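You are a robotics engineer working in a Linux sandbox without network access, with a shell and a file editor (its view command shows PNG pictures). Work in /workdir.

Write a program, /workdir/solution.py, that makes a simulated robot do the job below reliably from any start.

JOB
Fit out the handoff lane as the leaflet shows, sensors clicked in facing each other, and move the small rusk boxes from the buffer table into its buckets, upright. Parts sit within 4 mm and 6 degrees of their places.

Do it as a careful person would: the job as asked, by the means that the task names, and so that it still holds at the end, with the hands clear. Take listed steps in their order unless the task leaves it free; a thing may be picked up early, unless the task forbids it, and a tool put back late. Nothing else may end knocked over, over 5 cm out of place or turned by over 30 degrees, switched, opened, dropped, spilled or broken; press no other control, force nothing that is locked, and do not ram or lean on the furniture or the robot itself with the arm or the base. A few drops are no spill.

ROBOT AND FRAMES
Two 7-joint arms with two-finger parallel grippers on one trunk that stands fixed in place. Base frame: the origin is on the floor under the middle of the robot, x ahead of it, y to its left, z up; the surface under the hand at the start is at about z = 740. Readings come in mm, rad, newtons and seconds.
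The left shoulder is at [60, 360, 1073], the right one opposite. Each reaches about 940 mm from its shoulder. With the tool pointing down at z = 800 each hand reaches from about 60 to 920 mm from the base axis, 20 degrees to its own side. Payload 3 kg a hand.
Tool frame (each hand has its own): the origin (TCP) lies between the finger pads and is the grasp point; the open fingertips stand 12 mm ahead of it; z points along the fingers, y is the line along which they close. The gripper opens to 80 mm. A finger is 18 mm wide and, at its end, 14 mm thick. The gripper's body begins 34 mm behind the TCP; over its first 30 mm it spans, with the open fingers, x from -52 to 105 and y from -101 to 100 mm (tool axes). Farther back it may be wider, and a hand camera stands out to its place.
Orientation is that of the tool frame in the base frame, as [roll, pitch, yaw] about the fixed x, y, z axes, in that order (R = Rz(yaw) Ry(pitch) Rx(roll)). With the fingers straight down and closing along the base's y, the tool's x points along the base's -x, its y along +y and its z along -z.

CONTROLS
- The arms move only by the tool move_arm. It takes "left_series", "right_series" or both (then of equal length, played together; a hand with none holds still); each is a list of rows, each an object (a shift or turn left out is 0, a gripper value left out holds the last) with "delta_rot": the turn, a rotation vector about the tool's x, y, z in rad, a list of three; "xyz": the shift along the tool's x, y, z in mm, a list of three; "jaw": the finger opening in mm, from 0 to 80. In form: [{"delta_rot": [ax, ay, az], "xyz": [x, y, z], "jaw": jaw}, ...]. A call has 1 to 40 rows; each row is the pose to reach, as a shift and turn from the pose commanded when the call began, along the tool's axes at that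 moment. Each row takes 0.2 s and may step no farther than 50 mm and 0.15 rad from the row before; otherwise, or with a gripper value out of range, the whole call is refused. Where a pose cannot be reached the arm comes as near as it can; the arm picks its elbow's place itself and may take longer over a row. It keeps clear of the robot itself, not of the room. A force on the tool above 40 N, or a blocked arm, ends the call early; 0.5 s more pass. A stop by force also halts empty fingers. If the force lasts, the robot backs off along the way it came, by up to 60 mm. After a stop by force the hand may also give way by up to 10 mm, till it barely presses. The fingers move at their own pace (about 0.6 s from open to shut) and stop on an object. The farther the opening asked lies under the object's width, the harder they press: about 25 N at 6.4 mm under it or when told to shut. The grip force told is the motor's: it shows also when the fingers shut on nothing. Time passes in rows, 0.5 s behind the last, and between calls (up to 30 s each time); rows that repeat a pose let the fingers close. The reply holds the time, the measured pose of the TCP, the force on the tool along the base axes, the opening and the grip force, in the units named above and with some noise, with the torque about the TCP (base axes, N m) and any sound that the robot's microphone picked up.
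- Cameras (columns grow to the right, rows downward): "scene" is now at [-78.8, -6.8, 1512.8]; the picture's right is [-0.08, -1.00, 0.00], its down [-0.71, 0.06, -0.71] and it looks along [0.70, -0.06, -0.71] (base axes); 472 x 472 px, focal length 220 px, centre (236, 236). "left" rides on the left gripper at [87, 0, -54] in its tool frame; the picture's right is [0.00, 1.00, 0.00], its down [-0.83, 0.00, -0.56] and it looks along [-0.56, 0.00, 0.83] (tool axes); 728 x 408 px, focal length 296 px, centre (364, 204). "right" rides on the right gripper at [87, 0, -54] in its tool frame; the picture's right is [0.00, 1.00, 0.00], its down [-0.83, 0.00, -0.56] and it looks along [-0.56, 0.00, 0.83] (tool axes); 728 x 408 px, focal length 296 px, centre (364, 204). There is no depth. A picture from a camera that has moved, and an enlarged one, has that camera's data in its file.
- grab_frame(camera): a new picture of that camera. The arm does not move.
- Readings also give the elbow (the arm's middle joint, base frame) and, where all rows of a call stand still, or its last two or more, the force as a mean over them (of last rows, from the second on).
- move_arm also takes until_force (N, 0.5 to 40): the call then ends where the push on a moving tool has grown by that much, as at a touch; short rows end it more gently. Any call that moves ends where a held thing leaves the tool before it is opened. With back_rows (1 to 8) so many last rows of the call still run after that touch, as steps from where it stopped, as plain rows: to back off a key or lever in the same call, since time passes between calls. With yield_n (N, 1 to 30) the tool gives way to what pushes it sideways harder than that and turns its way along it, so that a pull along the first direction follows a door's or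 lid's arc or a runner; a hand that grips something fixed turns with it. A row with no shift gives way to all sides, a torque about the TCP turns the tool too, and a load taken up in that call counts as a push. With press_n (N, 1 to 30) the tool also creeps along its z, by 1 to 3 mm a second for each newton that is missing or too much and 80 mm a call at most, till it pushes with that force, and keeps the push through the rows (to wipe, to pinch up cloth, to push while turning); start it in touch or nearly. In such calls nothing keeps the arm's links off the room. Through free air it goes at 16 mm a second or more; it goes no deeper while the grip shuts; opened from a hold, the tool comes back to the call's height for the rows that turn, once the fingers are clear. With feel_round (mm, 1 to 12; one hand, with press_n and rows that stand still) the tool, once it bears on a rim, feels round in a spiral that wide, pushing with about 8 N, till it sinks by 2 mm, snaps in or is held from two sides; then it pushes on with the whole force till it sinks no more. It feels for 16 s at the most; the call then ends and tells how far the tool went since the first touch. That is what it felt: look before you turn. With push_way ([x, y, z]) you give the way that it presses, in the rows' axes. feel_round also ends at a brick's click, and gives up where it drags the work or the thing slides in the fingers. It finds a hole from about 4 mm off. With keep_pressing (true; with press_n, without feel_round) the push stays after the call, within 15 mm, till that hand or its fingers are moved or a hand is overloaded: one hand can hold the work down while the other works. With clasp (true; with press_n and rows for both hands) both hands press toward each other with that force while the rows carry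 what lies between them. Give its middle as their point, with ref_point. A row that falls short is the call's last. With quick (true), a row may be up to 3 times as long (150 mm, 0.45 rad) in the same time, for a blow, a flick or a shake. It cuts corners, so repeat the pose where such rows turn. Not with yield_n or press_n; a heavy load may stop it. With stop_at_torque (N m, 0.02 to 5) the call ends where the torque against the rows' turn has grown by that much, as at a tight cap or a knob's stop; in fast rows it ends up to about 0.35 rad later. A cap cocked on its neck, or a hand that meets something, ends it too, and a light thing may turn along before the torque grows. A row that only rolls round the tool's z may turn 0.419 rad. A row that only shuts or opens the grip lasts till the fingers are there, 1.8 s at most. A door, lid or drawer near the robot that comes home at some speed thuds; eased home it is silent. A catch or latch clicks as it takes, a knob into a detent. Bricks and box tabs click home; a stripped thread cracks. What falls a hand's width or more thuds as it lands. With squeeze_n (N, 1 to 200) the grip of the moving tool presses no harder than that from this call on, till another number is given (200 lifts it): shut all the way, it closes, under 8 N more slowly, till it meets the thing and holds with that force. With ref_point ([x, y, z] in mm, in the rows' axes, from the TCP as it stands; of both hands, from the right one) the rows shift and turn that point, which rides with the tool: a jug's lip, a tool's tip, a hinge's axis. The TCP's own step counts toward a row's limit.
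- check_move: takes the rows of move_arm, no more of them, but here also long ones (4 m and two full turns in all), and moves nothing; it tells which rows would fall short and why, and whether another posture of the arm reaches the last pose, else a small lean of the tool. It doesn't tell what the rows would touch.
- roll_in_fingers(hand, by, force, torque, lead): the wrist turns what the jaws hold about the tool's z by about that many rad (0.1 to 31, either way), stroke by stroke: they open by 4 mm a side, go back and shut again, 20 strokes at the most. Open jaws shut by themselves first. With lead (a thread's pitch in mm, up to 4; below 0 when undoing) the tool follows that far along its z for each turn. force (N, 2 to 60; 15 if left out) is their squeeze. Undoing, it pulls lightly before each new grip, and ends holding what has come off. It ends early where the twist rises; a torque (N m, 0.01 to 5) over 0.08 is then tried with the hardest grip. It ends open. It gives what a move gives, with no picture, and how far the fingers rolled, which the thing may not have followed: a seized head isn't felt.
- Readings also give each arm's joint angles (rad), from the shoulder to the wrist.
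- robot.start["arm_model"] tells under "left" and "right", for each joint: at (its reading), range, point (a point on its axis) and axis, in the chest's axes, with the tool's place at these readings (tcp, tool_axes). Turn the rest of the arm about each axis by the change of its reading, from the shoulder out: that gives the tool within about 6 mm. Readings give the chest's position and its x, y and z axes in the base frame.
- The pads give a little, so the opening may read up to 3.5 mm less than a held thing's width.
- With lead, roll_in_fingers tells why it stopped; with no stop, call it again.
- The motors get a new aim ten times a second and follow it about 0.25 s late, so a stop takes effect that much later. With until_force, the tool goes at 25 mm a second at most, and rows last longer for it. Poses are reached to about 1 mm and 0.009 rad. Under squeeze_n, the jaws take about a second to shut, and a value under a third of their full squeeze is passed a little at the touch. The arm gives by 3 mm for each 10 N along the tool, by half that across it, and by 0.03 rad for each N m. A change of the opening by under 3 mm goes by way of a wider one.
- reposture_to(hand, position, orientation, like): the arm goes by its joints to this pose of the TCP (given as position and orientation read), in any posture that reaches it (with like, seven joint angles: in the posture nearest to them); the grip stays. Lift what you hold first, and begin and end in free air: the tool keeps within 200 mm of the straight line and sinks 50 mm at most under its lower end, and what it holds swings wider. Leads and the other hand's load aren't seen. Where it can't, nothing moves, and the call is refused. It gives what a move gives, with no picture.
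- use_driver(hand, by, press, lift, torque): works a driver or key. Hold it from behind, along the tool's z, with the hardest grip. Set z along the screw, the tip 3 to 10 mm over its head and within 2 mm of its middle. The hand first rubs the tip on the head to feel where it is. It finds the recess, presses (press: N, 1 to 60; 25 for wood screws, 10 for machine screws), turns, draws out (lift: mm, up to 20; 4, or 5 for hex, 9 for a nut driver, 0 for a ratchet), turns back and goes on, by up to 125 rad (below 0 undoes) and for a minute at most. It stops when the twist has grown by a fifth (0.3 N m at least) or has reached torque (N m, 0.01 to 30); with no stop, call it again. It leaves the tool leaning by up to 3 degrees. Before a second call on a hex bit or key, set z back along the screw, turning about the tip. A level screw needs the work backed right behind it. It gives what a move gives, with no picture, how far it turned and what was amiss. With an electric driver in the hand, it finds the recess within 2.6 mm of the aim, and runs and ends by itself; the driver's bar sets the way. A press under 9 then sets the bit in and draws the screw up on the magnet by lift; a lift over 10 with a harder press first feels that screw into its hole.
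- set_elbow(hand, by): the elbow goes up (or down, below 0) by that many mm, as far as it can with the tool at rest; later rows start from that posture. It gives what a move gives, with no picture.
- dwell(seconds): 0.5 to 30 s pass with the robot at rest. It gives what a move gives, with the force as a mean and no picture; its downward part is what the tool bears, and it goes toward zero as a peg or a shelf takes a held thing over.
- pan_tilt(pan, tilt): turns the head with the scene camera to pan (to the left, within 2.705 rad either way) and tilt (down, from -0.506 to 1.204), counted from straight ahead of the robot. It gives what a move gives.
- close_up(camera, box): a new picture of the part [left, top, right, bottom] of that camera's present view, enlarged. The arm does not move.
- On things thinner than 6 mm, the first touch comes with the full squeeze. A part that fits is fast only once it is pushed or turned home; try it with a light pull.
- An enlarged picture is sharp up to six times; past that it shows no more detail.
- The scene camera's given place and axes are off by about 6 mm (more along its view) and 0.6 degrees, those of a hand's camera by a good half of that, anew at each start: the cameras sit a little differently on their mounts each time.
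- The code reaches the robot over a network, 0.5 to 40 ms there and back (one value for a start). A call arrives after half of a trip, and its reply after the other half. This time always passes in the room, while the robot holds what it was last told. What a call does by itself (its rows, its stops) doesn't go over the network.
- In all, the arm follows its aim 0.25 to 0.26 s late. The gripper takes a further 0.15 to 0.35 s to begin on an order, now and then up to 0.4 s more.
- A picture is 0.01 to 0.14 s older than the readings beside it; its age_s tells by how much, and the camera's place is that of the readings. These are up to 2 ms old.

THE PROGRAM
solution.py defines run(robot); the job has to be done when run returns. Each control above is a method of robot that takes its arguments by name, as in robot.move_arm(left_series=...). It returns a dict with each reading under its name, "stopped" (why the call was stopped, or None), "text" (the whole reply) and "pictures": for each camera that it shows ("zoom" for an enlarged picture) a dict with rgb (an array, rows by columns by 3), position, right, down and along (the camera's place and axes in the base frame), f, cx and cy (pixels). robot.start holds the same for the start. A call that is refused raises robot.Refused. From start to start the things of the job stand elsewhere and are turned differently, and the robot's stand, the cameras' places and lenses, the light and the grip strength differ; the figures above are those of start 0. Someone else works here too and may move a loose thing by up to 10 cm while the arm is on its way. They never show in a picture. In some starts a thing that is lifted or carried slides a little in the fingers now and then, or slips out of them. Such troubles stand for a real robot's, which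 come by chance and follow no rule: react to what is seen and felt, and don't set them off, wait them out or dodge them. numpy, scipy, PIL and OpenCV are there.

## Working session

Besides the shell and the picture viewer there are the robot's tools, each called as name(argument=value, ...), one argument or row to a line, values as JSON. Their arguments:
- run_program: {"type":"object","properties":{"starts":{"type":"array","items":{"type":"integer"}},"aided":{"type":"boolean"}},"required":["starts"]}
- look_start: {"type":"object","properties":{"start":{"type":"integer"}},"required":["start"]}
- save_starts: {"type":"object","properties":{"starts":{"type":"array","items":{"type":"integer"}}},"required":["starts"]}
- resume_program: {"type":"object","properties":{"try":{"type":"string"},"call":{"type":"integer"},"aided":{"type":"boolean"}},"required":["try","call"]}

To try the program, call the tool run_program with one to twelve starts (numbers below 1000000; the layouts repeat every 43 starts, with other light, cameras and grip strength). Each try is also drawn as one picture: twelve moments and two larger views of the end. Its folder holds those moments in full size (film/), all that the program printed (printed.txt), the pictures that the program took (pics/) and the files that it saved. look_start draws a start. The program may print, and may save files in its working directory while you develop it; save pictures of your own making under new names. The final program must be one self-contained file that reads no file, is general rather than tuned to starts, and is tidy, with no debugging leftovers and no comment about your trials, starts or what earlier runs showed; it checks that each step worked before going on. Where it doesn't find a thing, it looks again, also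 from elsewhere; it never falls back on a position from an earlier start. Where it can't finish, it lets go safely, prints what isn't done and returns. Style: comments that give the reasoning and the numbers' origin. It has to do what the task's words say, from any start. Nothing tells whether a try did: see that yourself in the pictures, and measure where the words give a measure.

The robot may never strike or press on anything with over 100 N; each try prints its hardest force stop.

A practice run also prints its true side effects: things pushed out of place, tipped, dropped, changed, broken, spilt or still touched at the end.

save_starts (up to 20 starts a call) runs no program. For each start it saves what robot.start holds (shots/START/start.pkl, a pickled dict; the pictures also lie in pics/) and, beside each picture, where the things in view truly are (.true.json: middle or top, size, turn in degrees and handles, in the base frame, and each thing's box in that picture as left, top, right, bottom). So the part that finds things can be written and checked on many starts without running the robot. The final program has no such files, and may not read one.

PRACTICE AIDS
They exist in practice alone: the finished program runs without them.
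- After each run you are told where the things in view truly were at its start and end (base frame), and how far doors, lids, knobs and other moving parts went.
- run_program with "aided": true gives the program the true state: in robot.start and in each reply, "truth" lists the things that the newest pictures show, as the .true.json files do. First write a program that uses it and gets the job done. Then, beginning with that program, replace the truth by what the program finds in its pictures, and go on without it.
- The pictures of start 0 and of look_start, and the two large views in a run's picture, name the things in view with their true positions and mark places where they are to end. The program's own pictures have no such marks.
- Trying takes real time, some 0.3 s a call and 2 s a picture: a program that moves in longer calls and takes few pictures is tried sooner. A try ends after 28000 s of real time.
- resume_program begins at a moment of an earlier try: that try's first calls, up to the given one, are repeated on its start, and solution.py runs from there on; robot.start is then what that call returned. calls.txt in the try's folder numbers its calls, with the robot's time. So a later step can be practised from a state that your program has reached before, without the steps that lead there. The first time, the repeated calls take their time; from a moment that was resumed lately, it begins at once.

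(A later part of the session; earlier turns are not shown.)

```bash
cd /workdir && cat src/e_cell.py src/f_survey.py
```

```text
# ------------------------------------------------------------ getting about and looking

TRAVEL_GAP = 14.0     # kept from everything while travelling; the arm tracks to about 3 mm
CAMERA_TILT = 0.597   # between the hand camera's axis and the fingers
# Someone may have moved any loose part, so the hands travel above the tallest that can be
# there; while one is unaccounted for, above a box standing in a bucket.
LOOSE_ROOM = Solids.spanning((*BENCH_AREA, 0, BENCH + 63), (*BUFFER_AREA, 0, BELT + 75))
LOST_ROOM = Solids.spanning((*BENCH_AREA, 0, BELT + 85))


def clear_height(body, at, obstacles, gap, least=0.0):
    """By how much a body must be raised from a pose to pass so far over what stands on the
    bench. The machine and the leaflet, which end above 1005, are passed by the side."""
    heights = least + np.arange(0, 240, 2.0)
    clear = body.gaps_at(raised(at, heights), obstacles.ending(0, 1005), gap + 1) > gap
    return heights[clear.argmax()]


class Trouble(Exception):
    """A step did not work; the text says how."""


class Part:
    def __init__(self, kind):
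        self.kind = kind
        self.pose = None      # where it was last known to be
        self.lost = True
        self.in_hand = None   # its pose in the tool frame while it is held
        self.place = None     # the place that it fills

    @property
    def solids(self):
        return self.kind.solids.moved(self.pose)

    @property
    def middle(self):
        return apply(self.pose, self.kind.middle)

    @property
    def loose(self):
        return not self.lost and not self.place and self.in_hand is None


class Cell:
    """The two arms and what is known of the bench: moving without touching, and looking."""

    def __init__(self, robot):
        self.robot = robot
        readings = dict(robot.start)
        self.left, self.right = self.arms = [Arm(robot, side, readings) for side in ("left", "right")]
        self.parts = []
        self.parked = set()
        # Until the leaflet is measured, all the room behind the loose parts counts as taken.
        self.stand = Solids.spanning((0, 200, -300, 450, 0, 312)).moved(pose((190, -533, BENCH)) @ SHEET)

    def known(self, *but):
        """The fixtures and all parts that lie in known places."""
        return sum((part.solids for part in self.parts
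                    if part not in but and not part.lost and part.in_hand is None), FIXTURES + self.stand)

    def obstacles(self):
        unsure = not self.parts or any(part.lost for part in self.parts)
        return self.known() + (LOST_ROOM if unsure else LOOSE_ROOM)

    def hover(self, body, tool, least=0.0):
        """The lowest pose above this one, by `least` or more, from which a body can travel."""
        return raised(tool, clear_height(body, tool, self.obstacles(), TRAVEL_GAP, least))

    def route(self, arm, goal, body):
        """Waypoints of a free way to a tool pose, or None; low ways come first."""
        def drawn_back(tool):
            return pose(X * min(0, -120 - tool[0, 3])) @ tool

        def straightened(tool):
            return aimed(drawn_back(tool)[:3, 3], arm.coordinates(tool)[3])

        def free(waypoints):
            tools = np.vstack([start[None]] + [arm.path(a, b, 12) for a, b in
                                               zip([start] + waypoints, waypoints)])
            if np.isinf(arm.strain(tools[1:], ease=0.4)).any():
                return False
            # The ends may be tighter than TRAVEL_GAP; the gap must open on leaving them.
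            gaps = body.gaps_at(tools, obstacles, TRAVEL_GAP)
            steps = norm(np.diff(tools[:, :2, 3], axis=0), axis=1) + 100 * norm(
                np.diff(tools[:, :3, 0], axis=0), axis=1)
            opening = 0.15 * np.r_[0, np.cumsum(steps)]
            need = np.minimum(gaps[0] + opening, gaps[-1] + opening[-1] - opening)
            return np.all(gaps > np.minimum(need, TRAVEL_GAP) - 1)

        start, obstacles = self.hover(body, arm.tool), self.obstacles()
        rise = [start] if start[2, 3] > arm.tool[2, 3] + 3 else []
        if free([goal]):
            return rise + [goal]
        for detour, lift in itertools.product((None, drawn_back, straightened), (0, 20, 45, 75, 110, 160)):
            height = max(start[2, 3], goal[2, 3]) + lift
            up, over = (raised(tool, height - tool[2, 3]) for tool in (start, goal))
            waypoints = [up] + ([detour(up), detour(over)] if detour else []) + [over, goal]
            waypoints = [b for a, b in zip([start] + waypoints, waypoints) if abs(a - b).max() > 1e-3]
            if waypoints and free(waypoints):
                return rise * (waypoints[0] is not up) + waypoints
        return None

    def steer(self, arm, goal, jaw=None):
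        """Takes a hand, with what it holds, round the obstacles to a pose."""
        waypoints = self.route(arm, goal, arm.body(jaw or 0))
        if waypoints is None:
            raise Trouble("no free way for the %s hand" % arm.side)
        for waypoint in waypoints:
            if not arm.move(waypoint, jaw, settle=2 * (waypoint is waypoints[-1])):
                raise Trouble("the %s arm stopped: %s" % (arm.side, arm.readings["stopped"]))
        if norm((inv(goal) @ arm.tool)[:3, 3]) > 10:
            raise Trouble("the %s hand fell short" % arm.side)

    def park(self, arm):
        if arm not in self.parked:
            self.steer(arm, inv(arm.lane) @ arm.waiting)
            self.parked.add(arm)

    def travel(self, arm, goal, jaw=None):
        """Takes a hand to a pose, after the other one has made way."""
        self.park(self.left if arm is self.right else self.right)
        self.parked.discard(arm)
        self.steer(arm, goal, jaw)

    def look(self, target, distance, heading=0.0, slope=0.3, arms=None):
        """Brings a camera to look at the target, as near as can be to the wished distance,
        heading and slope (from straight down). Returns its arm."""
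        turns, slopes, scales = np.array(list(itertools.product(
            np.linspace(-2, 2, 17), np.linspace(0, 0.75, 6), (1, 1.25, 1.6, 2.2)))).T
        tools = aimed(target, heading + turns, CAMERA_TILT - slope - slopes)
        tools[:, :3, 3] -= tools[:, :3, :3] @ CAMERA[:3, 3]
        tools[:, :3, 3] -= (tools @ CAMERA)[:, :3, 2] * distance * scales[:, None]
        costs = abs(turns) + 2 * slopes + 2 * (scales - 1)
        costs[hand(80).gaps_at(tools, self.obstacles()) < 20] = np.inf
        arms = arms or self.arms
        costs = np.array([costs + arm.strain(tools, ease=1.5) + (arm in self.parked) for arm in arms])
        if np.isinf(costs.min()):
            raise Trouble("no camera can get a view")
        which, index = np.unravel_index(costs.argmin(), costs.shape)
        self.travel(arms[which], tools[index], jaw=80)
        return arms[which]


# ------------------------------------------------- the lane, the leaflet and the parts

# How well a fit must be borne out: real parts give 0.43 to 0.76, look-alikes up to 0.31.
EVIDENT = 0.37
# How far a resting part may be from a guess at it: shifts, then turns.
RESTING = (2.0, 2.0, 0.7, 0.004, 0.004, 0.04)
FLOORS = ((BENCH_AREA, BENCH), (BUFFER_AREA, BELT))


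def find_lane(cell):
    """Places the lane to about 20 mm, from its blue-grey belt in the head camera."""
    picture = cell.robot.start["pictures"]["scene"]
    for pan, tilt in ((0, 0.8), (0.3, 0.65), (-0.3, 0.9), (0, 0.6)):
        camera = pose(picture["position"])
        camera[:3, :3] = np.transpose([picture[axis] for axis in ("right", "down", "along")])
        for score, at in rectangles([View(picture, camera)], (400, 1000, -400, 400), BELT,
                                    (310, 138), "belt", 8, 1):
            if score > 0.4:   # the belt gives 0.5 to 0.8
                for arm in cell.arms:
                    arm.lane = pose((*at[:2, 3], 0), Z * wrapped(2 * turn_of(at)[2]) / 2)
                return
        for arm in cell.arms:   # up and aside, in case a hand hides the belt
            arm.move(arm.waiting)
        cell.robot.pan_tilt(pan=pan, tilt=tilt)
        picture = cell.robot.grab_frame(camera="scene")["pictures"]["scene"]
    raise Trouble("the lane is not in sight")


def find_sockets(cell, arm):
    """Places the lane to about 3 mm, from the two black socket holes in a hand camera."""
    for distance, heading in ((280, 0), (240, 0.4), (330, -0.4)):
        view = cell.look((-40, 0, BELT), distance, heading, arms=[arm]).view()
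        holes = [at[:3, 3] for x, y in SOCKETS for score, at in rectangles(
            [view], (x - 40, x + 40, y - 40, y + 40), SOCKET_Z, (17, 10.8), "black", 1, 1) if score > 0.6]
        if len(holes) == 2 and abs(norm(holes[0] - holes[1]) - 2 * SOCKET_Y) < 15:
            dx, dy, _ = holes[0] - holes[1]
            arm.lane = (arm.lane @ pose(np.mean(holes, 0), Z * np.arctan2(-dx, dy))
                        @ pose((-SOCKET_X, 0, -SOCKET_Z)))
            return
    raise Trouble("the %s camera does not find the sockets" % arm.side)


def calibrate(cell, arm):
    """Measures the lane's pose and the camera's mount together, to some 0.2 mm.

    The parts have only about 0.5 mm of play, while the mount is off by several. Views of the
    sockets from three sides tell the one from the other; views of each socket in turn, with
    the hand held alike, fix the lane's turn.
    """
    side = np.sign(arm.shoulder[1])
    near, far = ((SOCKET_X, way * SOCKET_Y, SOCKET_Z) for way in (side, -side))
    wide, enlarged = [], []
    for sockets, distance, heading, slope in (
            ([near, far], 180, 0, 0.3), ([far], 180, 0, 0.9), ([near], 180, 0, 0.9),
            ([near], 150, 1.2 * side, 0.5), ([near], 150, -1.5 * side, 0.5), ([far], 150, -1.5 * side, 0.5)):
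        cell.look(np.mean(sockets, 0), distance, heading, slope, [arm])
        wide.append((arm.view(), arm.tool))
        enlarged += [(arm.view(CORNERS * (20, 20, 0) + socket), arm.tool) for socket in sockets]

    def frames(change):
        lane, mount = pose(change[:3], Z * change[3]), arm.mount @ pose(change[4:7], change[7:])
        return [inv(tool @ mount) @ lane for tool in tools]

    change = np.zeros(10)
    spread = np.array([4, 4, 0.3, 0.02, 4, 4, 5, 0.008, 0.008, 0.008])
    for narrowing, shots, model in ((1, wide, LANE_EDGES), (0.3, wide + enlarged, LANE_EDGES),
                                    (0.2, enlarged, SOCKET_EDGES)):
        views, tools = zip(*shots)
        for view, frame in zip(views, frames(change)):
            view.camera = inv(frame)
        edges = [model[view.shows(model[:, 0], FIXTURES)] for view in views]
        views, tools, edges = zip(*(shot for shot in zip(views, tools, edges) if len(shot[2]) > 5))
        change, agreement = align(views, edges, frames, change, narrowing * spread)
    if agreement.mean() < 0.55:   # a true fit gives about 0.7
        raise Trouble("the %s camera's views of the lane do not agree" % arm.side)
    arm.lane = arm.lane @ pose(change[:3], Z * change[3])
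    arm.mount = arm.mount @ pose(change[4:7], change[7:])


def find_leaflet(view):
    """The leaflet's pose, or None: first by the colours of its plan, then by its ruling."""
    boxes = sum(view.colour(colour) for colour in BOXES)
    lightness = view.rgb.min(2)
    paper = ramp(lightness / np.percentile(lightness, 95), 0.5, 0.7)
    x, y, turn = np.reshape(np.meshgrid(
        np.arange(150, 340, 4), np.arange(-700, -380, 2), np.arange(-0.2, 0.21, 0.04)), (3, -1))
    tries = pose(np.c_[x, y, np.full(len(x), BENCH)], np.outer(turn, Z))
    scores = 1.0
    for layer, points in ((boxes, on_plan(ROWS, (-50, -30, 0, 30, 50))),
                          (1 - boxes, on_plan((78, 0, -78), (-BOX_PITCH, 0, BOX_PITCH))),
                          (view.colour("green"), on_plan(range(-120, 121, 30), (RAIL_Y, -RAIL_Y))),
                          (paper, on_plan(range(-60, 121, 30), (125, -125)))):
        pixels = np.clip(view.pixels(apply(tries, points)).round(), 0, view.size - 1).astype(int)
        scores = scores * (layer * view.clear())[pixels[..., 1], pixels[..., 0]].mean(1)
    if scores.max() < 0.4:   # the plan gives about 0.8, the other panels under 0.15
        return None

    def placed(change):
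        return tries[scores.argmax()] @ pose((*change[:2], 0), Z * change[2])

    change = np.zeros(3)
    for narrowing in (1, 0.25):
        edges = SHEET_EDGES[view.shows(apply(placed(change) @ SHEET, SHEET_EDGES[:, 0]), FIXTURES)]
        change, _ = align([view], [edges], lambda change: [inv(view.camera) @ placed(change) @ SHEET],
                          change, narrowing * np.array([4, 3, 0.05]))
    return placed(change)


def read_leaflet(cell):
    """The boxes' colours, row by row from the machine end and from left to right, and the
    sensors from left to right, as the leaflet's plan shows them."""
    def share(colour, x, y):
        points = apply(leaflet, on_plan(x + np.linspace(-10, 10, 5), y + np.linspace(-8, 8, 5)))
        return sample(view.colour(colour), view.pixels(points)[None]).mean()

    for y, distance, heading in ((-400, 330, 0), (-500, 380, 0), (-450, 330, -0.4), (-330, 400, 0)):
        arm = cell.look((305, y, 860), distance, heading, 0.9, [cell.right])
        leaflet = find_leaflet(arm.view())
        if leaflet is None:
            continue
        view = arm.view(apply(leaflet, on_plan((-160, 160), (-150, 150))))
        shares = np.array([[[share(colour, x, y) for colour in BOXES]
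                            for y in (BOX_PITCH, 0, -BOX_PITCH)] for x in ROWS])
        orange = [share("orange", *socket) for socket in SOCKETS]
        if shares.max(2).min() > 0.6 and np.ptp(orange) > 0.25:
            cell.stand = STAND.moved(leaflet)
            pattern = [[list(BOXES.values())[index] for index in row] for row in shares.argmax(2)]
            return pattern, (EYE, REFLECTOR) if orange[1] > orange[0] else (REFLECTOR, EYE)
    raise Trouble("the leaflet cannot be read")


def within(point, area):
    return area[0] < point[0] < area[1] and area[2] < point[1] < area[3]


def is_free(cell, kind, at):
    """Whether a part could be there without cutting into anything known."""
    return kind.solids.gaps_at(at, cell.known(), 1) > -4


def sightings(cell, kind, views, area, rests):
    """Fits of a kind to each rectangle in the area that could be its top or a mark on its top,
    as (pose, evidence), best first."""
    fits = []
    for (bounds, floor), rest, (colour, span) in itertools.product(FLOORS, rests, kind.patches):
        (low,), (high,) = Solids.spanning(span).moved(rest).bounds()
        size, top = (high - low)[:2], np.r_[(high + low)[:2] / 2, high[2]]
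        common = np.c_[np.maximum(area[::2], bounds[::2]), np.minimum(area[1::2], bounds[1::2])]
        if min(size) < 5 or np.any(np.diff(common) < 1) or top[2] < kind.solids.moved(rest).bounds()[1][:, 2].max() - 3:
            continue
        for _, at in rectangles(views, common.ravel(), floor + top[2], size, colour, count=8):
            for turn in (0, np.pi)[:3 - len(kind.twins)]:
                guess = at @ pose(turn=Z * turn) @ pose(-top) @ rest
                if is_free(cell, kind, guess):
                    fits.append(fit(kind, guess, views, RESTING, cell.known()))
    return sorted(fits, key=lambda found: -found[1])


def check_facing(cell, part):
    """From above a sensor's front and back look alike, so this looks at one of them."""
    heading = np.arctan(part.pose[1, 0] / (part.pose[0, 0] + 1e-9))
    view = cell.look(part.middle, 200, heading, 0.6).view(part.solids.corners().reshape(-1, 3))
    part.pose, _ = max((fit(part.kind, part.pose @ pose(turn=Z * turn), [view], RESTING, cell.known(part))
                        for turn in (0, np.pi)), key=lambda found: found[1])


def review(cell, views, parts):
    """Measures anew those of these parts that the views show well. One that is no longer there
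    counts as lost, and one that has left its place as loose."""
    for part in parts:
        if part.lost:
            continue
        others, points = cell.known(part), apply(part.pose, part.kind.paint[0][1])
        showing = [view for view in views if view.shows(points, others)[
            ~part.solids.hide(view.eye, points, -0.4)].mean() > (0.35 if part.place else 0.5)]
        if showing:
            at, evidence = fit(part.kind, part.pose, showing, RESTING, others)
            if evidence < EVIDENT:
                part.lost, part.place = True, None
            elif not (part.place and part.place.holds(at)):
                part.pose, part.place = at, None


def survey(cell, parts, area, spots):
    """Looks at an area from above these spots (x, y, heading), and maps those of the parts that
    are lost and lie there: upright ones first, then those on their sides."""
    views = [cell.look((x, y, 800), 270, heading).view() for x, y, heading in spots]
    review(cell, views, [part for part in cell.parts if not part.lost and within(part.middle, area)])
    for part in parts:
        if part.lost and part.pose is not None:   # it may only have been hard to see
            at, evidence = fit(part.kind, part.pose, views, 2 * np.array(RESTING), cell.known())
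            if evidence > EVIDENT and is_free(cell, part.kind, at):
                part.pose, part.lost = at, False
    found = []
    for sides, kind in itertools.product((slice(1), slice(1, None)), dict.fromkeys(part.kind for part in parts)):
        wanted = [part for part in parts if part.kind is kind and part.lost]
        for at, evidence in sightings(cell, kind, views, area, kind.rests[sides]) if wanted else ():
            if wanted and evidence > EVIDENT and is_free(cell, kind, at):
                found.append(wanted.pop())
                found[-1].pose, found[-1].lost = at, False
    for part in found:
        if len(part.kind.twins) == 1:
            check_facing(cell, part)


def map_parts(cell):
    """Finds the lane's parts on the bench beside it and the boxes on the buffer table."""
    boxes = [part for part in cell.parts if part.kind in BOXES.values()]
    fittings = [part for part in cell.parts if part not in boxes]
    for parts, area, spots in (
            (fittings, (-330, 260, -660, 30), ((80, -230, 0), (100, -480, 0), (-180, -470, 0), (-200, -150, 0))),
            (boxes, BUFFER_AREA, ((-80, 320, 0), (80, 320, 0), (0, 320, -1.5)))):
        for turn in (0, 0.9, -0.9):
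            if any(part.lost for part in parts):
                survey(cell, parts, area, [(x, y, heading + turn) for x, y, heading in spots])


def search(cell, x, y):
    """Looks round a point, from three sides, for parts that were moved or have fallen."""
    side = 1.2 * np.copysign(1, y)
    survey(cell, cell.parts, (x - 160, x + 160, y - 160, y + 160), [(x, y, 0), (x, y, -side), (x, y, side / 2)])
```

```bash
cd /workdir && cat src/g_plan.py src/h_handle.py src/i_job.py; cat dev/rec.py dev/x4.py dev/build.py
```

```text
# --------------------------------------------------------------------------- planning

MAX_LEAN = 1.2     # farther from upright the wrist comes too near the bench
LEAST_GAP = 1.5    # between the hand's model, which is on the ample side, and anything else
SPARE_SPOTS = ((-290, 70), (-290, 220), (-370, -60), (-380, 330))   # bench that both arms reach

Move = namedtuple("Move", "cost arm part grip goal")


class Place:
    """Where a part of some kind belongs.

    lead_in: the offset at which it goes in, to slide home once it is under the rim
    """

    def __init__(self, name, kind, at, lead_in=(0, 0, 0)):
        self.name, self.kind, self.pose, self.lead_in = name, kind, at, np.array(lead_in, float)
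        self.clicks = kind in (EYE, REFLECTOR)
        self.goals = at @ kind.twins

    def nearest_goal(self, at):
        return self.goals[norm(turn_of(inv(self.goals) @ at), axis=1).argmin()]

    def holds(self, at):
        """Whether a part at this pose is in place: within three quarters of the job's 4 mm and
        6 degrees, which leaves the rest for the error of measuring."""
        off = inv(self.nearest_goal(at)) @ at
        return (norm(apply(off, self.kind.middle) - self.kind.middle) < 3
                and norm(turn_of(off)) < np.radians(4.5))


def places_for(pattern, sensors):
    """All places, in the order of the leaflet's steps: buckets, rails, sensors, boxes from the
    machine end on."""
    places = [Place("bucket %d" % row, BUCKET, pose((x, 0, BELT))) for row, x in enumerate(ROWS, 1)]
    places += [Place(side + " rail", RAIL, pose((0, way * RAIL_Y, RAIL_Z)))
               for side, way in (("left", 1), ("right", -1))]
    places += [Place(kind.name, kind, pose((x, y, SOCKET_Z - TENON), Z * -np.sign(y) * np.pi / 2))
               for kind, (x, y) in zip(sensors, SOCKETS)]
    # Three boxes leave 3 mm of a bucket free. The outer two go in first and slide up to the
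    # walls, so that all of it is left for the middle one.
    for row, (x, kinds) in enumerate(zip(ROWS, pattern), 1):
        for side, way in (("right", -1), ("left", 1), ("middle", 0)):
            places.append(Place("%s box of row %d" % (side, row), kinds[1 - way],
                                pose((x, way * 41.5, BELT + BUCKET_FLOOR)), (0, -2 * way, 0)))
    return places


def tool_costs(arms, tools, widths, obstacles):
    """What speaks against each arm (rows) taking or leaving a part at each tool pose.

    Nothing on the bench overhangs, so the way up from a free pose is free as well.
    """
    leans = lean_of(tools)
    costs = np.full((len(arms), len(tools)), np.inf)
    some = (leans < MAX_LEAN) & (abs(tools[:, 2, 1]) < 0.6)
    costs[:, some] = [arm.strain(tools[some]) + (leans[some] / 0.7) ** 2 for arm in arms]
    for width in np.unique(widths):
        some = (widths == width) & np.isfinite(costs).any(0)
        gaps = hand(width + OPENING).gaps_at(tools[some], obstacles, 12)
        costs[:, some] += np.where(gaps > LEAST_GAP, 3 * ramp(gaps, 12, LEAST_GAP) ** 2, np.inf)
    return costs


def grip_costs(cell, part, at, wanted=slice(None)):
    """The costs of the wanted grips for each arm, with the part at this pose."""
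    kind = part.kind
    costs = np.full((len(cell.arms), len(kind.grips)), np.inf)
    costs[:, wanted] = tool_costs(cell.arms, at @ kind.grips[wanted], kind.widths[wanted], cell.known(part))
    return costs


def best_move(cell, part, goals, taking, leaving):
    """The cheapest grip and goal, given the grips' costs at the part and at each goal."""
    costs = part.kind.costs + taking + leaving
    goal, arm, grip = np.unravel_index(costs.argmin(), costs.shape)
    return Move(costs.min(), cell.arms[arm], part, grip, goals[goal])


def spare_poses(cell, part, rests):
    """Poses on the first spare spot that has room for the part, turned any way."""
    turns = pose(turn=np.outer(np.arange(8) * np.pi / 4, Z))
    for x, y in SPARE_SPOTS:
        poses = (pose((x, y, BENCH)) @ turns[:, None] @ np.array(rests)).reshape(-1, 4, 4)
        roomy = part.kind.solids.gaps_at(poses, cell.known(part).ending(BENCH + 1, np.inf), 45) > 40
        if roomy.mean() > 0.4:
            return poses[roomy]
    raise Trouble("no room to set the %s down" % part.kind.name)


def falls_for(kind):
    """Heights above its place at which a part may be let go. Between two others the last box
    of the row at the machine leaves no room for the fingers; it slides down the last bit."""
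    return (0, 13, 16, 19, 22) if kind in BOXES.values() else (0,)


def plan(cell, place):
    """The next move toward filling a place. It goes there directly if one grip serves at both
    ends; else to a spare spot, for the other hand or another grip; else it clears the way."""
    parts = [part for part in cell.parts if part.kind is place.kind and part.loose]
    if not parts:
        raise Trouble("no %s to be found" % place.kind.name)
    for part in cell.parts:
        in_the_way = part.loose and part.solids.gaps_at(
            pose(), place.kind.solids.moved(raised(place.pose, np.arange(0, 100, 20))), 2) < 0
        if in_the_way and part in parts:
            parts = [part]
        elif in_the_way:
            return setting_aside(cell, part)
    goals, leaving = [], []
    for fall in falls_for(place.kind):
        if fall == 0 or np.isinf(np.min(leaving[:len(place.kind.twins)])):
            goals += list(place.goals)
            leaving += [grip_costs(cell, parts[0], goal) + fall / 6 for goal in raised(place.goals, fall)]
    leaving = np.array(leaving)
    useful = np.isfinite(leaving).any((0, 1))
    move = min((best_move(cell, part, goals, grip_costs(cell, part, part.pose, useful), leaving)
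                for part in parts), key=lambda move: move.cost)
    if np.isfinite(move.cost):
        return move

    taking = [grip_costs(cell, part, part.pose) for part in parts]
    part, taking = min(zip(parts, taking), key=lambda pair: pair[1].min())
    if np.isfinite(taking.min()):
        for rests in (part.kind.rests[:1], part.kind.rests):
            spots = spare_poses(cell, part, rests)
            there = np.array([grip_costs(cell, part, spot) for spot in spots])
            onward = leaving.min(0)   # for each grip, the cost from leaving a spot to the end
            for _ in range(2):
                rest = (there + part.kind.costs + onward).min((1, 2))[:, None, None]
                move = best_move(cell, part, spots, taking, there + rest)
                if np.isfinite(move.cost):
                    return move
                onward = (there + rest).min(0)
    neighbours = [other for other in cell.parts if other is not part and other.loose]
    for other in sorted(neighbours, key=lambda other: other.solids.gaps(part.solids, 200).min())[:4]:
        move = setting_aside(cell, other)
        if np.isfinite(move.cost):
            return move
    raise Trouble("no grip takes the %s to its place" % place.kind.name)


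def setting_aside(cell, part):
    """The best move of a part to a spare spot."""
    spots = spare_poses(cell, part, part.kind.rests[:1])
    taking = grip_costs(cell, part, part.pose)
    there = [grip_costs(cell, part, spot, np.isfinite(taking).any(0)) for spot in spots]
    return best_move(cell, part, spots, taking, np.array(there))


# ------------------------------------------------------------------ taking and setting

TOUCH = 5.0   # a push that tells a touch: ten times the force reading's noise
GIVE = 0.5    # mm by which arm and pads together give for each newton
# How far a part may have slid in the fingers, in the tool frame; the pads keep it from
# shifting across them and from turning about any other axis than their own.
IN_HAND = np.array([3.0, 0.7, 3.0, 0.015, 0.08, 0.015])
# Where a part is tried again after it met a rim: by the play of a box between two others.
RETRIES = 1.5 * np.array([0 * X, Y, -Y, X, -X])


def best_opening(cell, part, tool, width):
    """The opening that leaves the fingers as far from the part as from its neighbours."""
    jaws = np.minimum(width + np.arange(OPENING, 26, 2), 80)
    room = [min(hand(jaw).gaps_at(tool, cell.known(part)), (jaw - width) / 2) for jaw in jaws]
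    return jaws[np.argmax(room)], max(room)


def take(cell, move):
    """Looks at a part from just above, as it may have been moved, then grips and lifts it."""
    arm, part = move.arm, move.part
    grip, width = part.kind.grips[move.grip], part.kind.widths[move.grip]
    tool = part.pose @ grip
    cell.travel(arm, cell.hover(hand(80), tool, 55), jaw=80)
    near = [other for other in cell.parts if other.loose and other.solids.gaps(hand(80).moved(tool), 90).min() < 90]
    review(cell, [arm.view()], near)
    if any(other.lost for other in near):
        raise Trouble("a part is not where it was")
    tool = part.pose @ grip
    jaw, room = best_opening(cell, part, tool, width)
    if room < LEAST_GAP / 2:
        raise Trouble("no room for the fingers at the %s" % part.kind.name)
    arm.move(raised(tool, clear_height(hand(80), tool, cell.known(), 6, least=30)), jaw, settle=2)
    if not arm.lower(arm.tool[2, 3] - tool[2, 3], 4, TOUCH):
        part.lost = True
        raise Trouble("the fingers met something on the way to the %s" % part.kind.name)
    arm.grip(0)
    if not max(width - 5, 1) < arm.jaw < width + 2.5:   # the pads give by up to 3.5 mm
        arm.grip(jaw)
        part.lost = True
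        raise Trouble("the fingers did not close on the %s" % part.kind.name)
    arm.load, arm.held_at, part.in_hand = part, arm.jaw, inv(arm.tool) @ part.pose
    if not arm.lower(-20, 5, 3 * TOUCH):
        raise Trouble("the %s does not come up" % part.kind.name)


def still_held(arm):
    return arm.jaw > max(arm.held_at - 3, 1)


def measure_load(cell, arm):
    """Measures how the part sits in the fingers."""
    part, kind, tool = arm.load, arm.load.kind, arm.tool
    view = arm.view(kind.solids.moved(tool @ part.in_hand).corners().reshape(-1, 3))
    # A carton gives under the pads: while held it is only as wide as their opening.
    across = abs(part.in_hand[1, :3]).round() * (kind in BOXES.values())
    scale = 1 + across * (arm.jaw / (2 * kind.core.halves[0]) - 1)
    fits = [fit(kind, tool @ part.in_hand, [view], IN_HAND * (wider, 1, wider, 1, wider, 1), cell.known(),
                tool, scale) for wider in (1, 3)]
    at, evidence = fits[int(fits[1][1] > fits[0][1] + 0.05)]
    if evidence < EVIDENT or not still_held(arm):
        raise Trouble("the %s is not in the fingers as it was" % kind.name)
    part.in_hand = inv(tool) @ at


def height_over(arm, goal):
    return (arm.tool @ arm.load.in_hand)[2, 3] - goal[2, 3]


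def least_fall(cell, arm, goal):
    """How far above the goal the load must be let go, as it now sits in the fingers."""
    falls = np.arange(max(falls_for(arm.load.kind)) + 1)
    tools = raised(goal, falls) @ inv(arm.load.in_hand)
    gaps = hand(arm.held_at + OPENING).gaps_at(tools, cell.known(), LEAST_GAP)
    if gaps.max() < 0 or np.isinf(arm.strain(tools[:1], ease=0.4)[0]):
        raise Trouble("the %s has slid too far in the fingers" % arm.load.kind.name)
    return falls[np.argmax(gaps >= gaps.max() - 0.5)]


def line_up(cell, arm, goal, offset):
    """Brings the load over a pose, measures it there, and lines it up at this offset, so low
    that it would just clear the rims if it were 5 mm off. Returns where it is to be let go."""
    part = arm.load
    ample = Solids(part.kind.solids.poses, part.kind.solids.halves + (5, 5, 0))
    entry = pose(offset) @ raised(goal, clear_height(ample, goal, cell.known(), 1.5))
    cell.travel(arm, cell.hover(arm.body(), entry @ inv(part.in_hand)))
    measure_load(cell, arm)
    end = raised(goal, least_fall(cell, arm, goal))
    if not arm.move(entry @ inv(part.in_hand), settle=2):
        raise Trouble("the %s arm stopped: %s" % (arm.side, arm.readings["stopped"]))
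    arm.trim(entry @ inv(part.in_hand), part.in_hand[:3, 3])
    return end


def click_in(arm, goal):
    """Presses a sensor home, harder each time, until a light pull no longer lifts it."""
    for force in (10, 20, 30):
        arm.press(force)
        arm.lower(-GIVE * force - 4, 0.6, 3)
        if height_over(arm, goal) < 2:
            break


def let_go(cell, arm):
    """Opens the fingers and takes them straight up."""
    part, tool = arm.load, arm.tool
    part.pose = tool @ part.in_hand
    jaw, _ = best_opening(cell, part, tool, arm.held_at)
    arm.grip(jaw)
    arm.load = part.in_hand = None
    arm.lower(-12, 3, 3 * TOUCH)
    arm.move(cell.hover(hand(80), tool, 55))
    arm.move(arm.tool, jaw=80, settle=2)


def set_down(cell, arm, goal, place=None):
    """Brings the part in the hand to a pose, under a force guard, and lets go."""
    kind = arm.load.kind
    lead_in = place.lead_in if place else np.zeros(3)
    on_pins = place is not None and kind not in BOXES.values()
    for retry in RETRIES:
        end = line_up(cell, arm, goal, lead_in + retry)
        # Slowly over the rim and at the end, as a stop takes effect 0.25 s late. Under the rim
        # it slides home, and by a quarter more, so that a box is sure to reach its wall.
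        height = height_over(arm, end)
        depths = np.r_[np.arange(1.5, min(height - 1, 7), 1.5), np.arange(9, height - 2, 3.5),
                       height + np.array([-1, 0, 1])]
        slides = np.outer(ramp(depths, 8, 20), 1.25 * lead_in)
        arm.play(pose(-slides - np.outer(depths, Z)) @ arm.tool, until_force=2 * TOUCH)
        if not still_held(arm):
            raise Trouble("the %s has slipped out" % kind.name)
        if on_pins and height_over(arm, end) > 1.5:
            arm.press(2 * TOUCH, feel_round=3)
        if place and place.clicks and height_over(arm, end) < TENON / 2:
            click_in(arm, goal)
        if height_over(arm, end) < 2.5:
            return let_go(cell, arm)
        arm.lower(height_over(arm, end) - height - 2 * TOUCH * GIVE, 3, 4 * TOUCH)
    raise Trouble("the %s does not go in" % kind.name)


def check(cell, arm, part, goal):
    """Looks at a part that was just let go."""
    at, evidence = fit(part.kind, goal, [arm.view()], (1.5, 1.5, 1.5, 0.015, 0.015, 0.02), cell.known(part))
    if evidence < EVIDENT:
        part.lost = True
        raise Trouble("the %s is not where it was let go" % part.kind.name)
    part.pose = at


def empty_hand(cell, arm):
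    """After a setback: puts the load on a spare spot by feel, or notes where it fell."""
    part = arm.load
    if still_held(arm):
        up = (arm.tool @ part.in_hand)[2, :3]
        rest = max(part.kind.rests, key=lambda rest: rest[2, :3] @ up)
        tools = spare_poses(cell, part, [rest]) @ inv(part.in_hand)
        costs = tool_costs([arm], tools, np.full(len(tools), arm.held_at), cell.known())[0]
        tool = tools[costs.argmin()]
        cell.travel(arm, cell.hover(arm.body(), tool))
        arm.lower(arm.tool[2, 3] - tool[2, 3] + 15, 3, TOUCH)
        let_go(cell, arm)
    else:
        part.pose = arm.tool @ part.in_hand
        arm.load = part.in_hand = None
    part.lost = True


# ----------------------------------------------------------------------------- the job

def is_filled(cell, place):
    """Whether a part is known to fill the place. A loose one that sits in it is taken to,
    unless it is an outer box that leaves the middle one too little room."""
    for part in cell.parts:
        if (part.loose and part.kind is place.kind and place.holds(part.pose)
                and (part.pose - place.pose)[:3, 3] @ unit(place.lead_in) < 1.3):
            part.place, part.pose = place, place.nearest_goal(part.pose)
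    return any(part.place is place for part in cell.parts)


def advance(cell, place):
    """Makes one move toward filling a place."""
    move = plan(cell, place)
    take(cell, move)
    set_down(cell, move.arm, move.goal, place if place.holds(move.goal) else None)
    check(cell, move.arm, move.part, move.goal)


def recover(cell):
    """Empties the hands after a setback and looks for the parts that went astray."""
    for arm in cell.arms:
        if arm.load:
            empty_hand(cell, arm)
    for part in cell.parts:
        if part.lost and part.pose is not None:
            search(cell, *part.middle[:2])


def inspect(cell):
    """Looks over the lane from both sides and measures all that is in it again."""
    views = [cell.look((x, 0, 830), 230, heading).view()
             for x, heading in ((-70, 0), (60, 0), (0, 1.4), (0, -1.4))]
    review(cell, views, cell.parts)


def prepare(cell):
    """Finds the lane, reads the leaflet and maps the parts; returns the places to fill."""
    find_lane(cell)
    for arm in cell.arms:
        find_sockets(cell, arm)
        calibrate(cell, arm)
    places = places_for(*read_leaflet(cell))
    cell.parts = [Part(place.kind) for place in places]
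    map_parts(cell)
    return places


def work(cell, places):
    """Fills the first open place, again and again, until an inspection finds none open."""
    tries = Counter()
    inspected = False
    while True:
        place = next((place for place in places if not is_filled(cell, place)), None)
        if place is None and inspected:
            return
        tries[place] += 1
        if tries[place] > 5:
            raise Trouble("too many setbacks")
        try:
            inspected = False
            if place is None:
                inspect(cell)
                inspected = True
            else:
                advance(cell, place)
        except Trouble as trouble:
            print("Setback:", trouble)
            recover(cell)


def run(robot):
    cell, places = Cell(robot), None
    try:
        places = prepare(cell)
        work(cell, places)
    except (Trouble, robot.Refused) as trouble:
        print("Giving up:", trouble)
    for arm in cell.arms:
        try:
            if arm.load:
                empty_hand(cell, arm)
            cell.park(arm)
        except (Trouble, robot.Refused) as trouble:
            print("The %s hand is not clear: %s" % (arm.side, trouble))
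    undone = [place.name for place in places if not is_filled(cell, place)] if places else ["all of it"]
    print("Not done: " + ", ".join(undone) if undone else "The lane is fitted out and filled.")
import pickle as _pk, time as _tm, traceback as _tb, base64 as _b64, zlib as _zl
np.set_printoptions(suppress=True, precision=2, floatmode="fixed", sign=" ", linewidth=200)
_SNAP = _pk.loads(_zl.decompress(_b64.b64decode(_SNAP))) if _SNAP else None
_KINDS = {k.name: k for k in [BUCKET, RAIL, EYE, REFLECTOR, *BOXES.values()]}
class Recorder:
    def __init__(s, robot):
        s.r = robot; s.start = dict(robot.start); s.Refused = robot.Refused; s.snaps = {}; s.first = 0; s.t0 = _tm.time()
        if _SNAP:
            s.start = {**_SNAP['start'], **s.start, 'pictures': {k: dict(p, rgb=np.zeros((408, 728, 3))) for k, p in _SNAP['start']['pictures'].items()}}
            s.first = _SNAP['call']
        s.log = [('start', {}, s.strip(s.start))] + [('skipped', {}, {'pictures': {}})] * s.first
    def strip(s, o):
        o = dict(o); o['pictures'] = {k: {a: b for a, b in p.items() if a != 'rgb'} for k, p in o.get('pictures', {}).items()}
        return o
    def __getattr__(s, name):
        def call(**kw):
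            try: o = getattr(s.r, name)(**kw)
            except s.r.Refused as e:
                print('REFUSED', name, e); raise
            s.log.append((name, kw, s.strip(o))); s.log[-1][2]['wall'] = _tm.time() - s.t0; return o
        return call
    def note(s, **kw): s.log[-1][2].setdefault('note', {}).update(kw)
    def snap(s, cell):
        s.snaps[len(s.log) - 1] = dict(lanes=[a.lane for a in cell.arms], mounts=[a.mount for a in cell.arms], stand=(cell.stand.poses, cell.stand.halves),
            parts=[(p.kind.name, p.pose, p.lost, p.place and p.place.name) for p in cell.parts], parked=[a in cell.parked for a in cell.arms])
    def restore(s, c):
        m = _SNAP
        pat = [[BOXES[{'y': 'yellow', 'r': 'red', 'b': 'blue'}[q]] for q in r] for r in 'yby rrb ybr bry'.split()]
        places = places_for(pat, (EYE, REFLECTOR))
        for a, l, mo, pk in zip(c.arms, m['lanes'], m['mounts'], m['parked']):
            a.lane, a.mount = l, mo
            if pk: c.parked.add(a)
        c.stand = Solids(*m['stand'])
        for n, p, lost, pl in m['parts']:
            q = Part(_KINDS[n]); q.pose, q.lost = p, lost; q.place = {x.name: x for x in places}.get(pl); c.parts.append(q)
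        return places
    def dump(s):
        _pk.dump(s.log, open('log.pkl', 'wb')); _pk.dump(s.snaps, open('snaps.pkl', 'wb'))
        if s.snaps:
            m = dict(s.snaps[min(s.snaps)]); m['parts'] = [p[:3] for p in m['parts']]; _pk.dump(m, open('map.pkl', 'wb'))
        print('cpu %.0f wall %.0f' % (_tm.process_time(), _tm.time() - s.t0))
_R = None; _ALL = [False]
def _wrap(name, show):
    f = globals()[name]
    def g(*a, **k):
        r = f(*a, **k); show(r, *a, **k); return r
    globals()[name] = g
def _n(): return '[%d]' % (len(_R.log) - 1)
def _plan(m, cell, place):
    g = m.part.kind.grips[m.grip]; _R.snap(cell)
    print(_n(), '==', place.name, m.arm.side, m.part.kind.name, 'from', m.part.pose[:3, 3].round(), 'to', m.goal[:3, 3].round(), 'cost %.1f w %.0f lean %.0f' % (m.cost, m.part.kind.widths[m.grip], np.degrees(lean_of(m.part.pose @ g))), g[:3, 3].round())
_wrap('plan', _plan)
def _fit(r, kind, guess, views, spread, others, pivot=None, scale=1.0):
    if len(views) == 1 or _ALL[0]:
        P = pose(apply(guess, kind.middle)) if pivot is None else pivot
        d = inv(P) @ r[0] @ inv(guess) @ P
        print('    ', _n(), 'fit', 'hand' if pivot is not None else '    ', kind.name, 'ev %.2f' % r[1], d[:3, 3], turn_of(d) * 1e3)
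        _R.note(**{'fit%d' % len(_R.log[-1][2].get('note', {})): (kind.name, guess, r[0], r[1], views[0].camera)})
_wrap('fit', _fit)
_play = Arm.play
def _playp(s, tools, jaw=None, **o):
    ok = _play(s, tools, jaw, **o)
    txt = [l[:200] for l in s.readings['text'].split('\n') if not l.startswith(('left_', 'right_', 'left joints', 'right joints', 'time', 'chest', 'head'))]; txt = [l.replace('the force on the tool changed by as much as was asked; the commanded pose now lies on the row\'s line, as far along as the tool got', 'touch') for l in txt]
    if o or txt or not ok or jaw == 0:
        print('    ', _n(), {k: v for k, v in o.items() if k != 'push_way'}, 'err', s.tool[:3, 3] - tools[-1][:3, 3], 'F', s.force.round(1), 'jaw', s.jaw, txt or '', 'z %.1f' % (s.tool @ s.load.in_hand)[2, 3] if s.load else '')
    return ok
Arm.play = _playp
_trim = Arm.trim
def _trimp(s, tool, point):
    n = len(_R.log); _trim(s, tool, point)
    print('    ', _n(), 'trim', len(_R.log) - n, apply(s.tool, point) - apply(tool, point), turn_of(s.tool @ inv(tool)) * 1e3)
Arm.trim = _trimp
_run, _prepare, _review, _search = run, prepare, review, search
def prepare(cell):
    places = _R.restore(cell) if _SNAP else _prepare(cell)
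    _R.snap(cell); print(_n(), 'prepared; lane', cell.left.lane[:2, 3], 'lost', [p.kind.name for p in cell.parts if p.lost]); _R.cell = cell
    return places
def review(cell, views, parts):
    _ALL[0] = True; _review(cell, views, parts); _ALL[0] = False
def search(cell, x, y):
    lost = [p for p in cell.parts if p.lost]; _R.snap(cell)
    print(_n(), '?? search', round(x), round(y), [p.kind.name for p in lost]); _search(cell, x, y)
    for p in cell.parts:
        if p in lost or p.lost: print('   ', _n(), '??', p.kind.name, 'LOST' if p.lost else (p.middle, np.degrees(turn_of(p.pose))))
def run(robot):
    global _R
    robot = _R = Recorder(robot)
    try:
        _run(robot)
    except Exception:
        _tb.print_exc()
    robot.dump()
"""build.py [--resume run call] [tail files...] : src/*.py (+ dev tails) -> solution.py"""
import sys,glob,pickle,base64,zlib
txt=''.join(open(f).read() for f in sorted(glob.glob('/workdir/src/*.py')))
open('/workdir/dev/sol.py','w').write(txt)
args=sys.argv[1:]; snap=None
if args[:1]==['--resume']:
    run,call=args[1],int(args[2]); args=args[3:]
    snaps=pickle.load(open(f'/workdir/runs/{run}/snaps.pkl','rb'))
    k=max(c for c in snaps if c<=call); print('snapshot of call',k)
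    snap=dict(snaps[k]); snap['start']=pickle.load(open(f'/workdir/runs/{run}/log.pkl','rb'))[0][2]; snap['call']=call
if args: txt+='\n\n_SNAP=%r\n'%(base64.b64encode(zlib.compress(pickle.dumps(snap))).decode() if snap else None)
for t in args: txt+='\n\n'+open(t).read()
open('/workdir/solution.py','w').write(txt)
```

```bash
cd /workdir && python dev/build.py dev/rec.py dev/x4.py && python -c "import solution"
```

```text
(no output)
```

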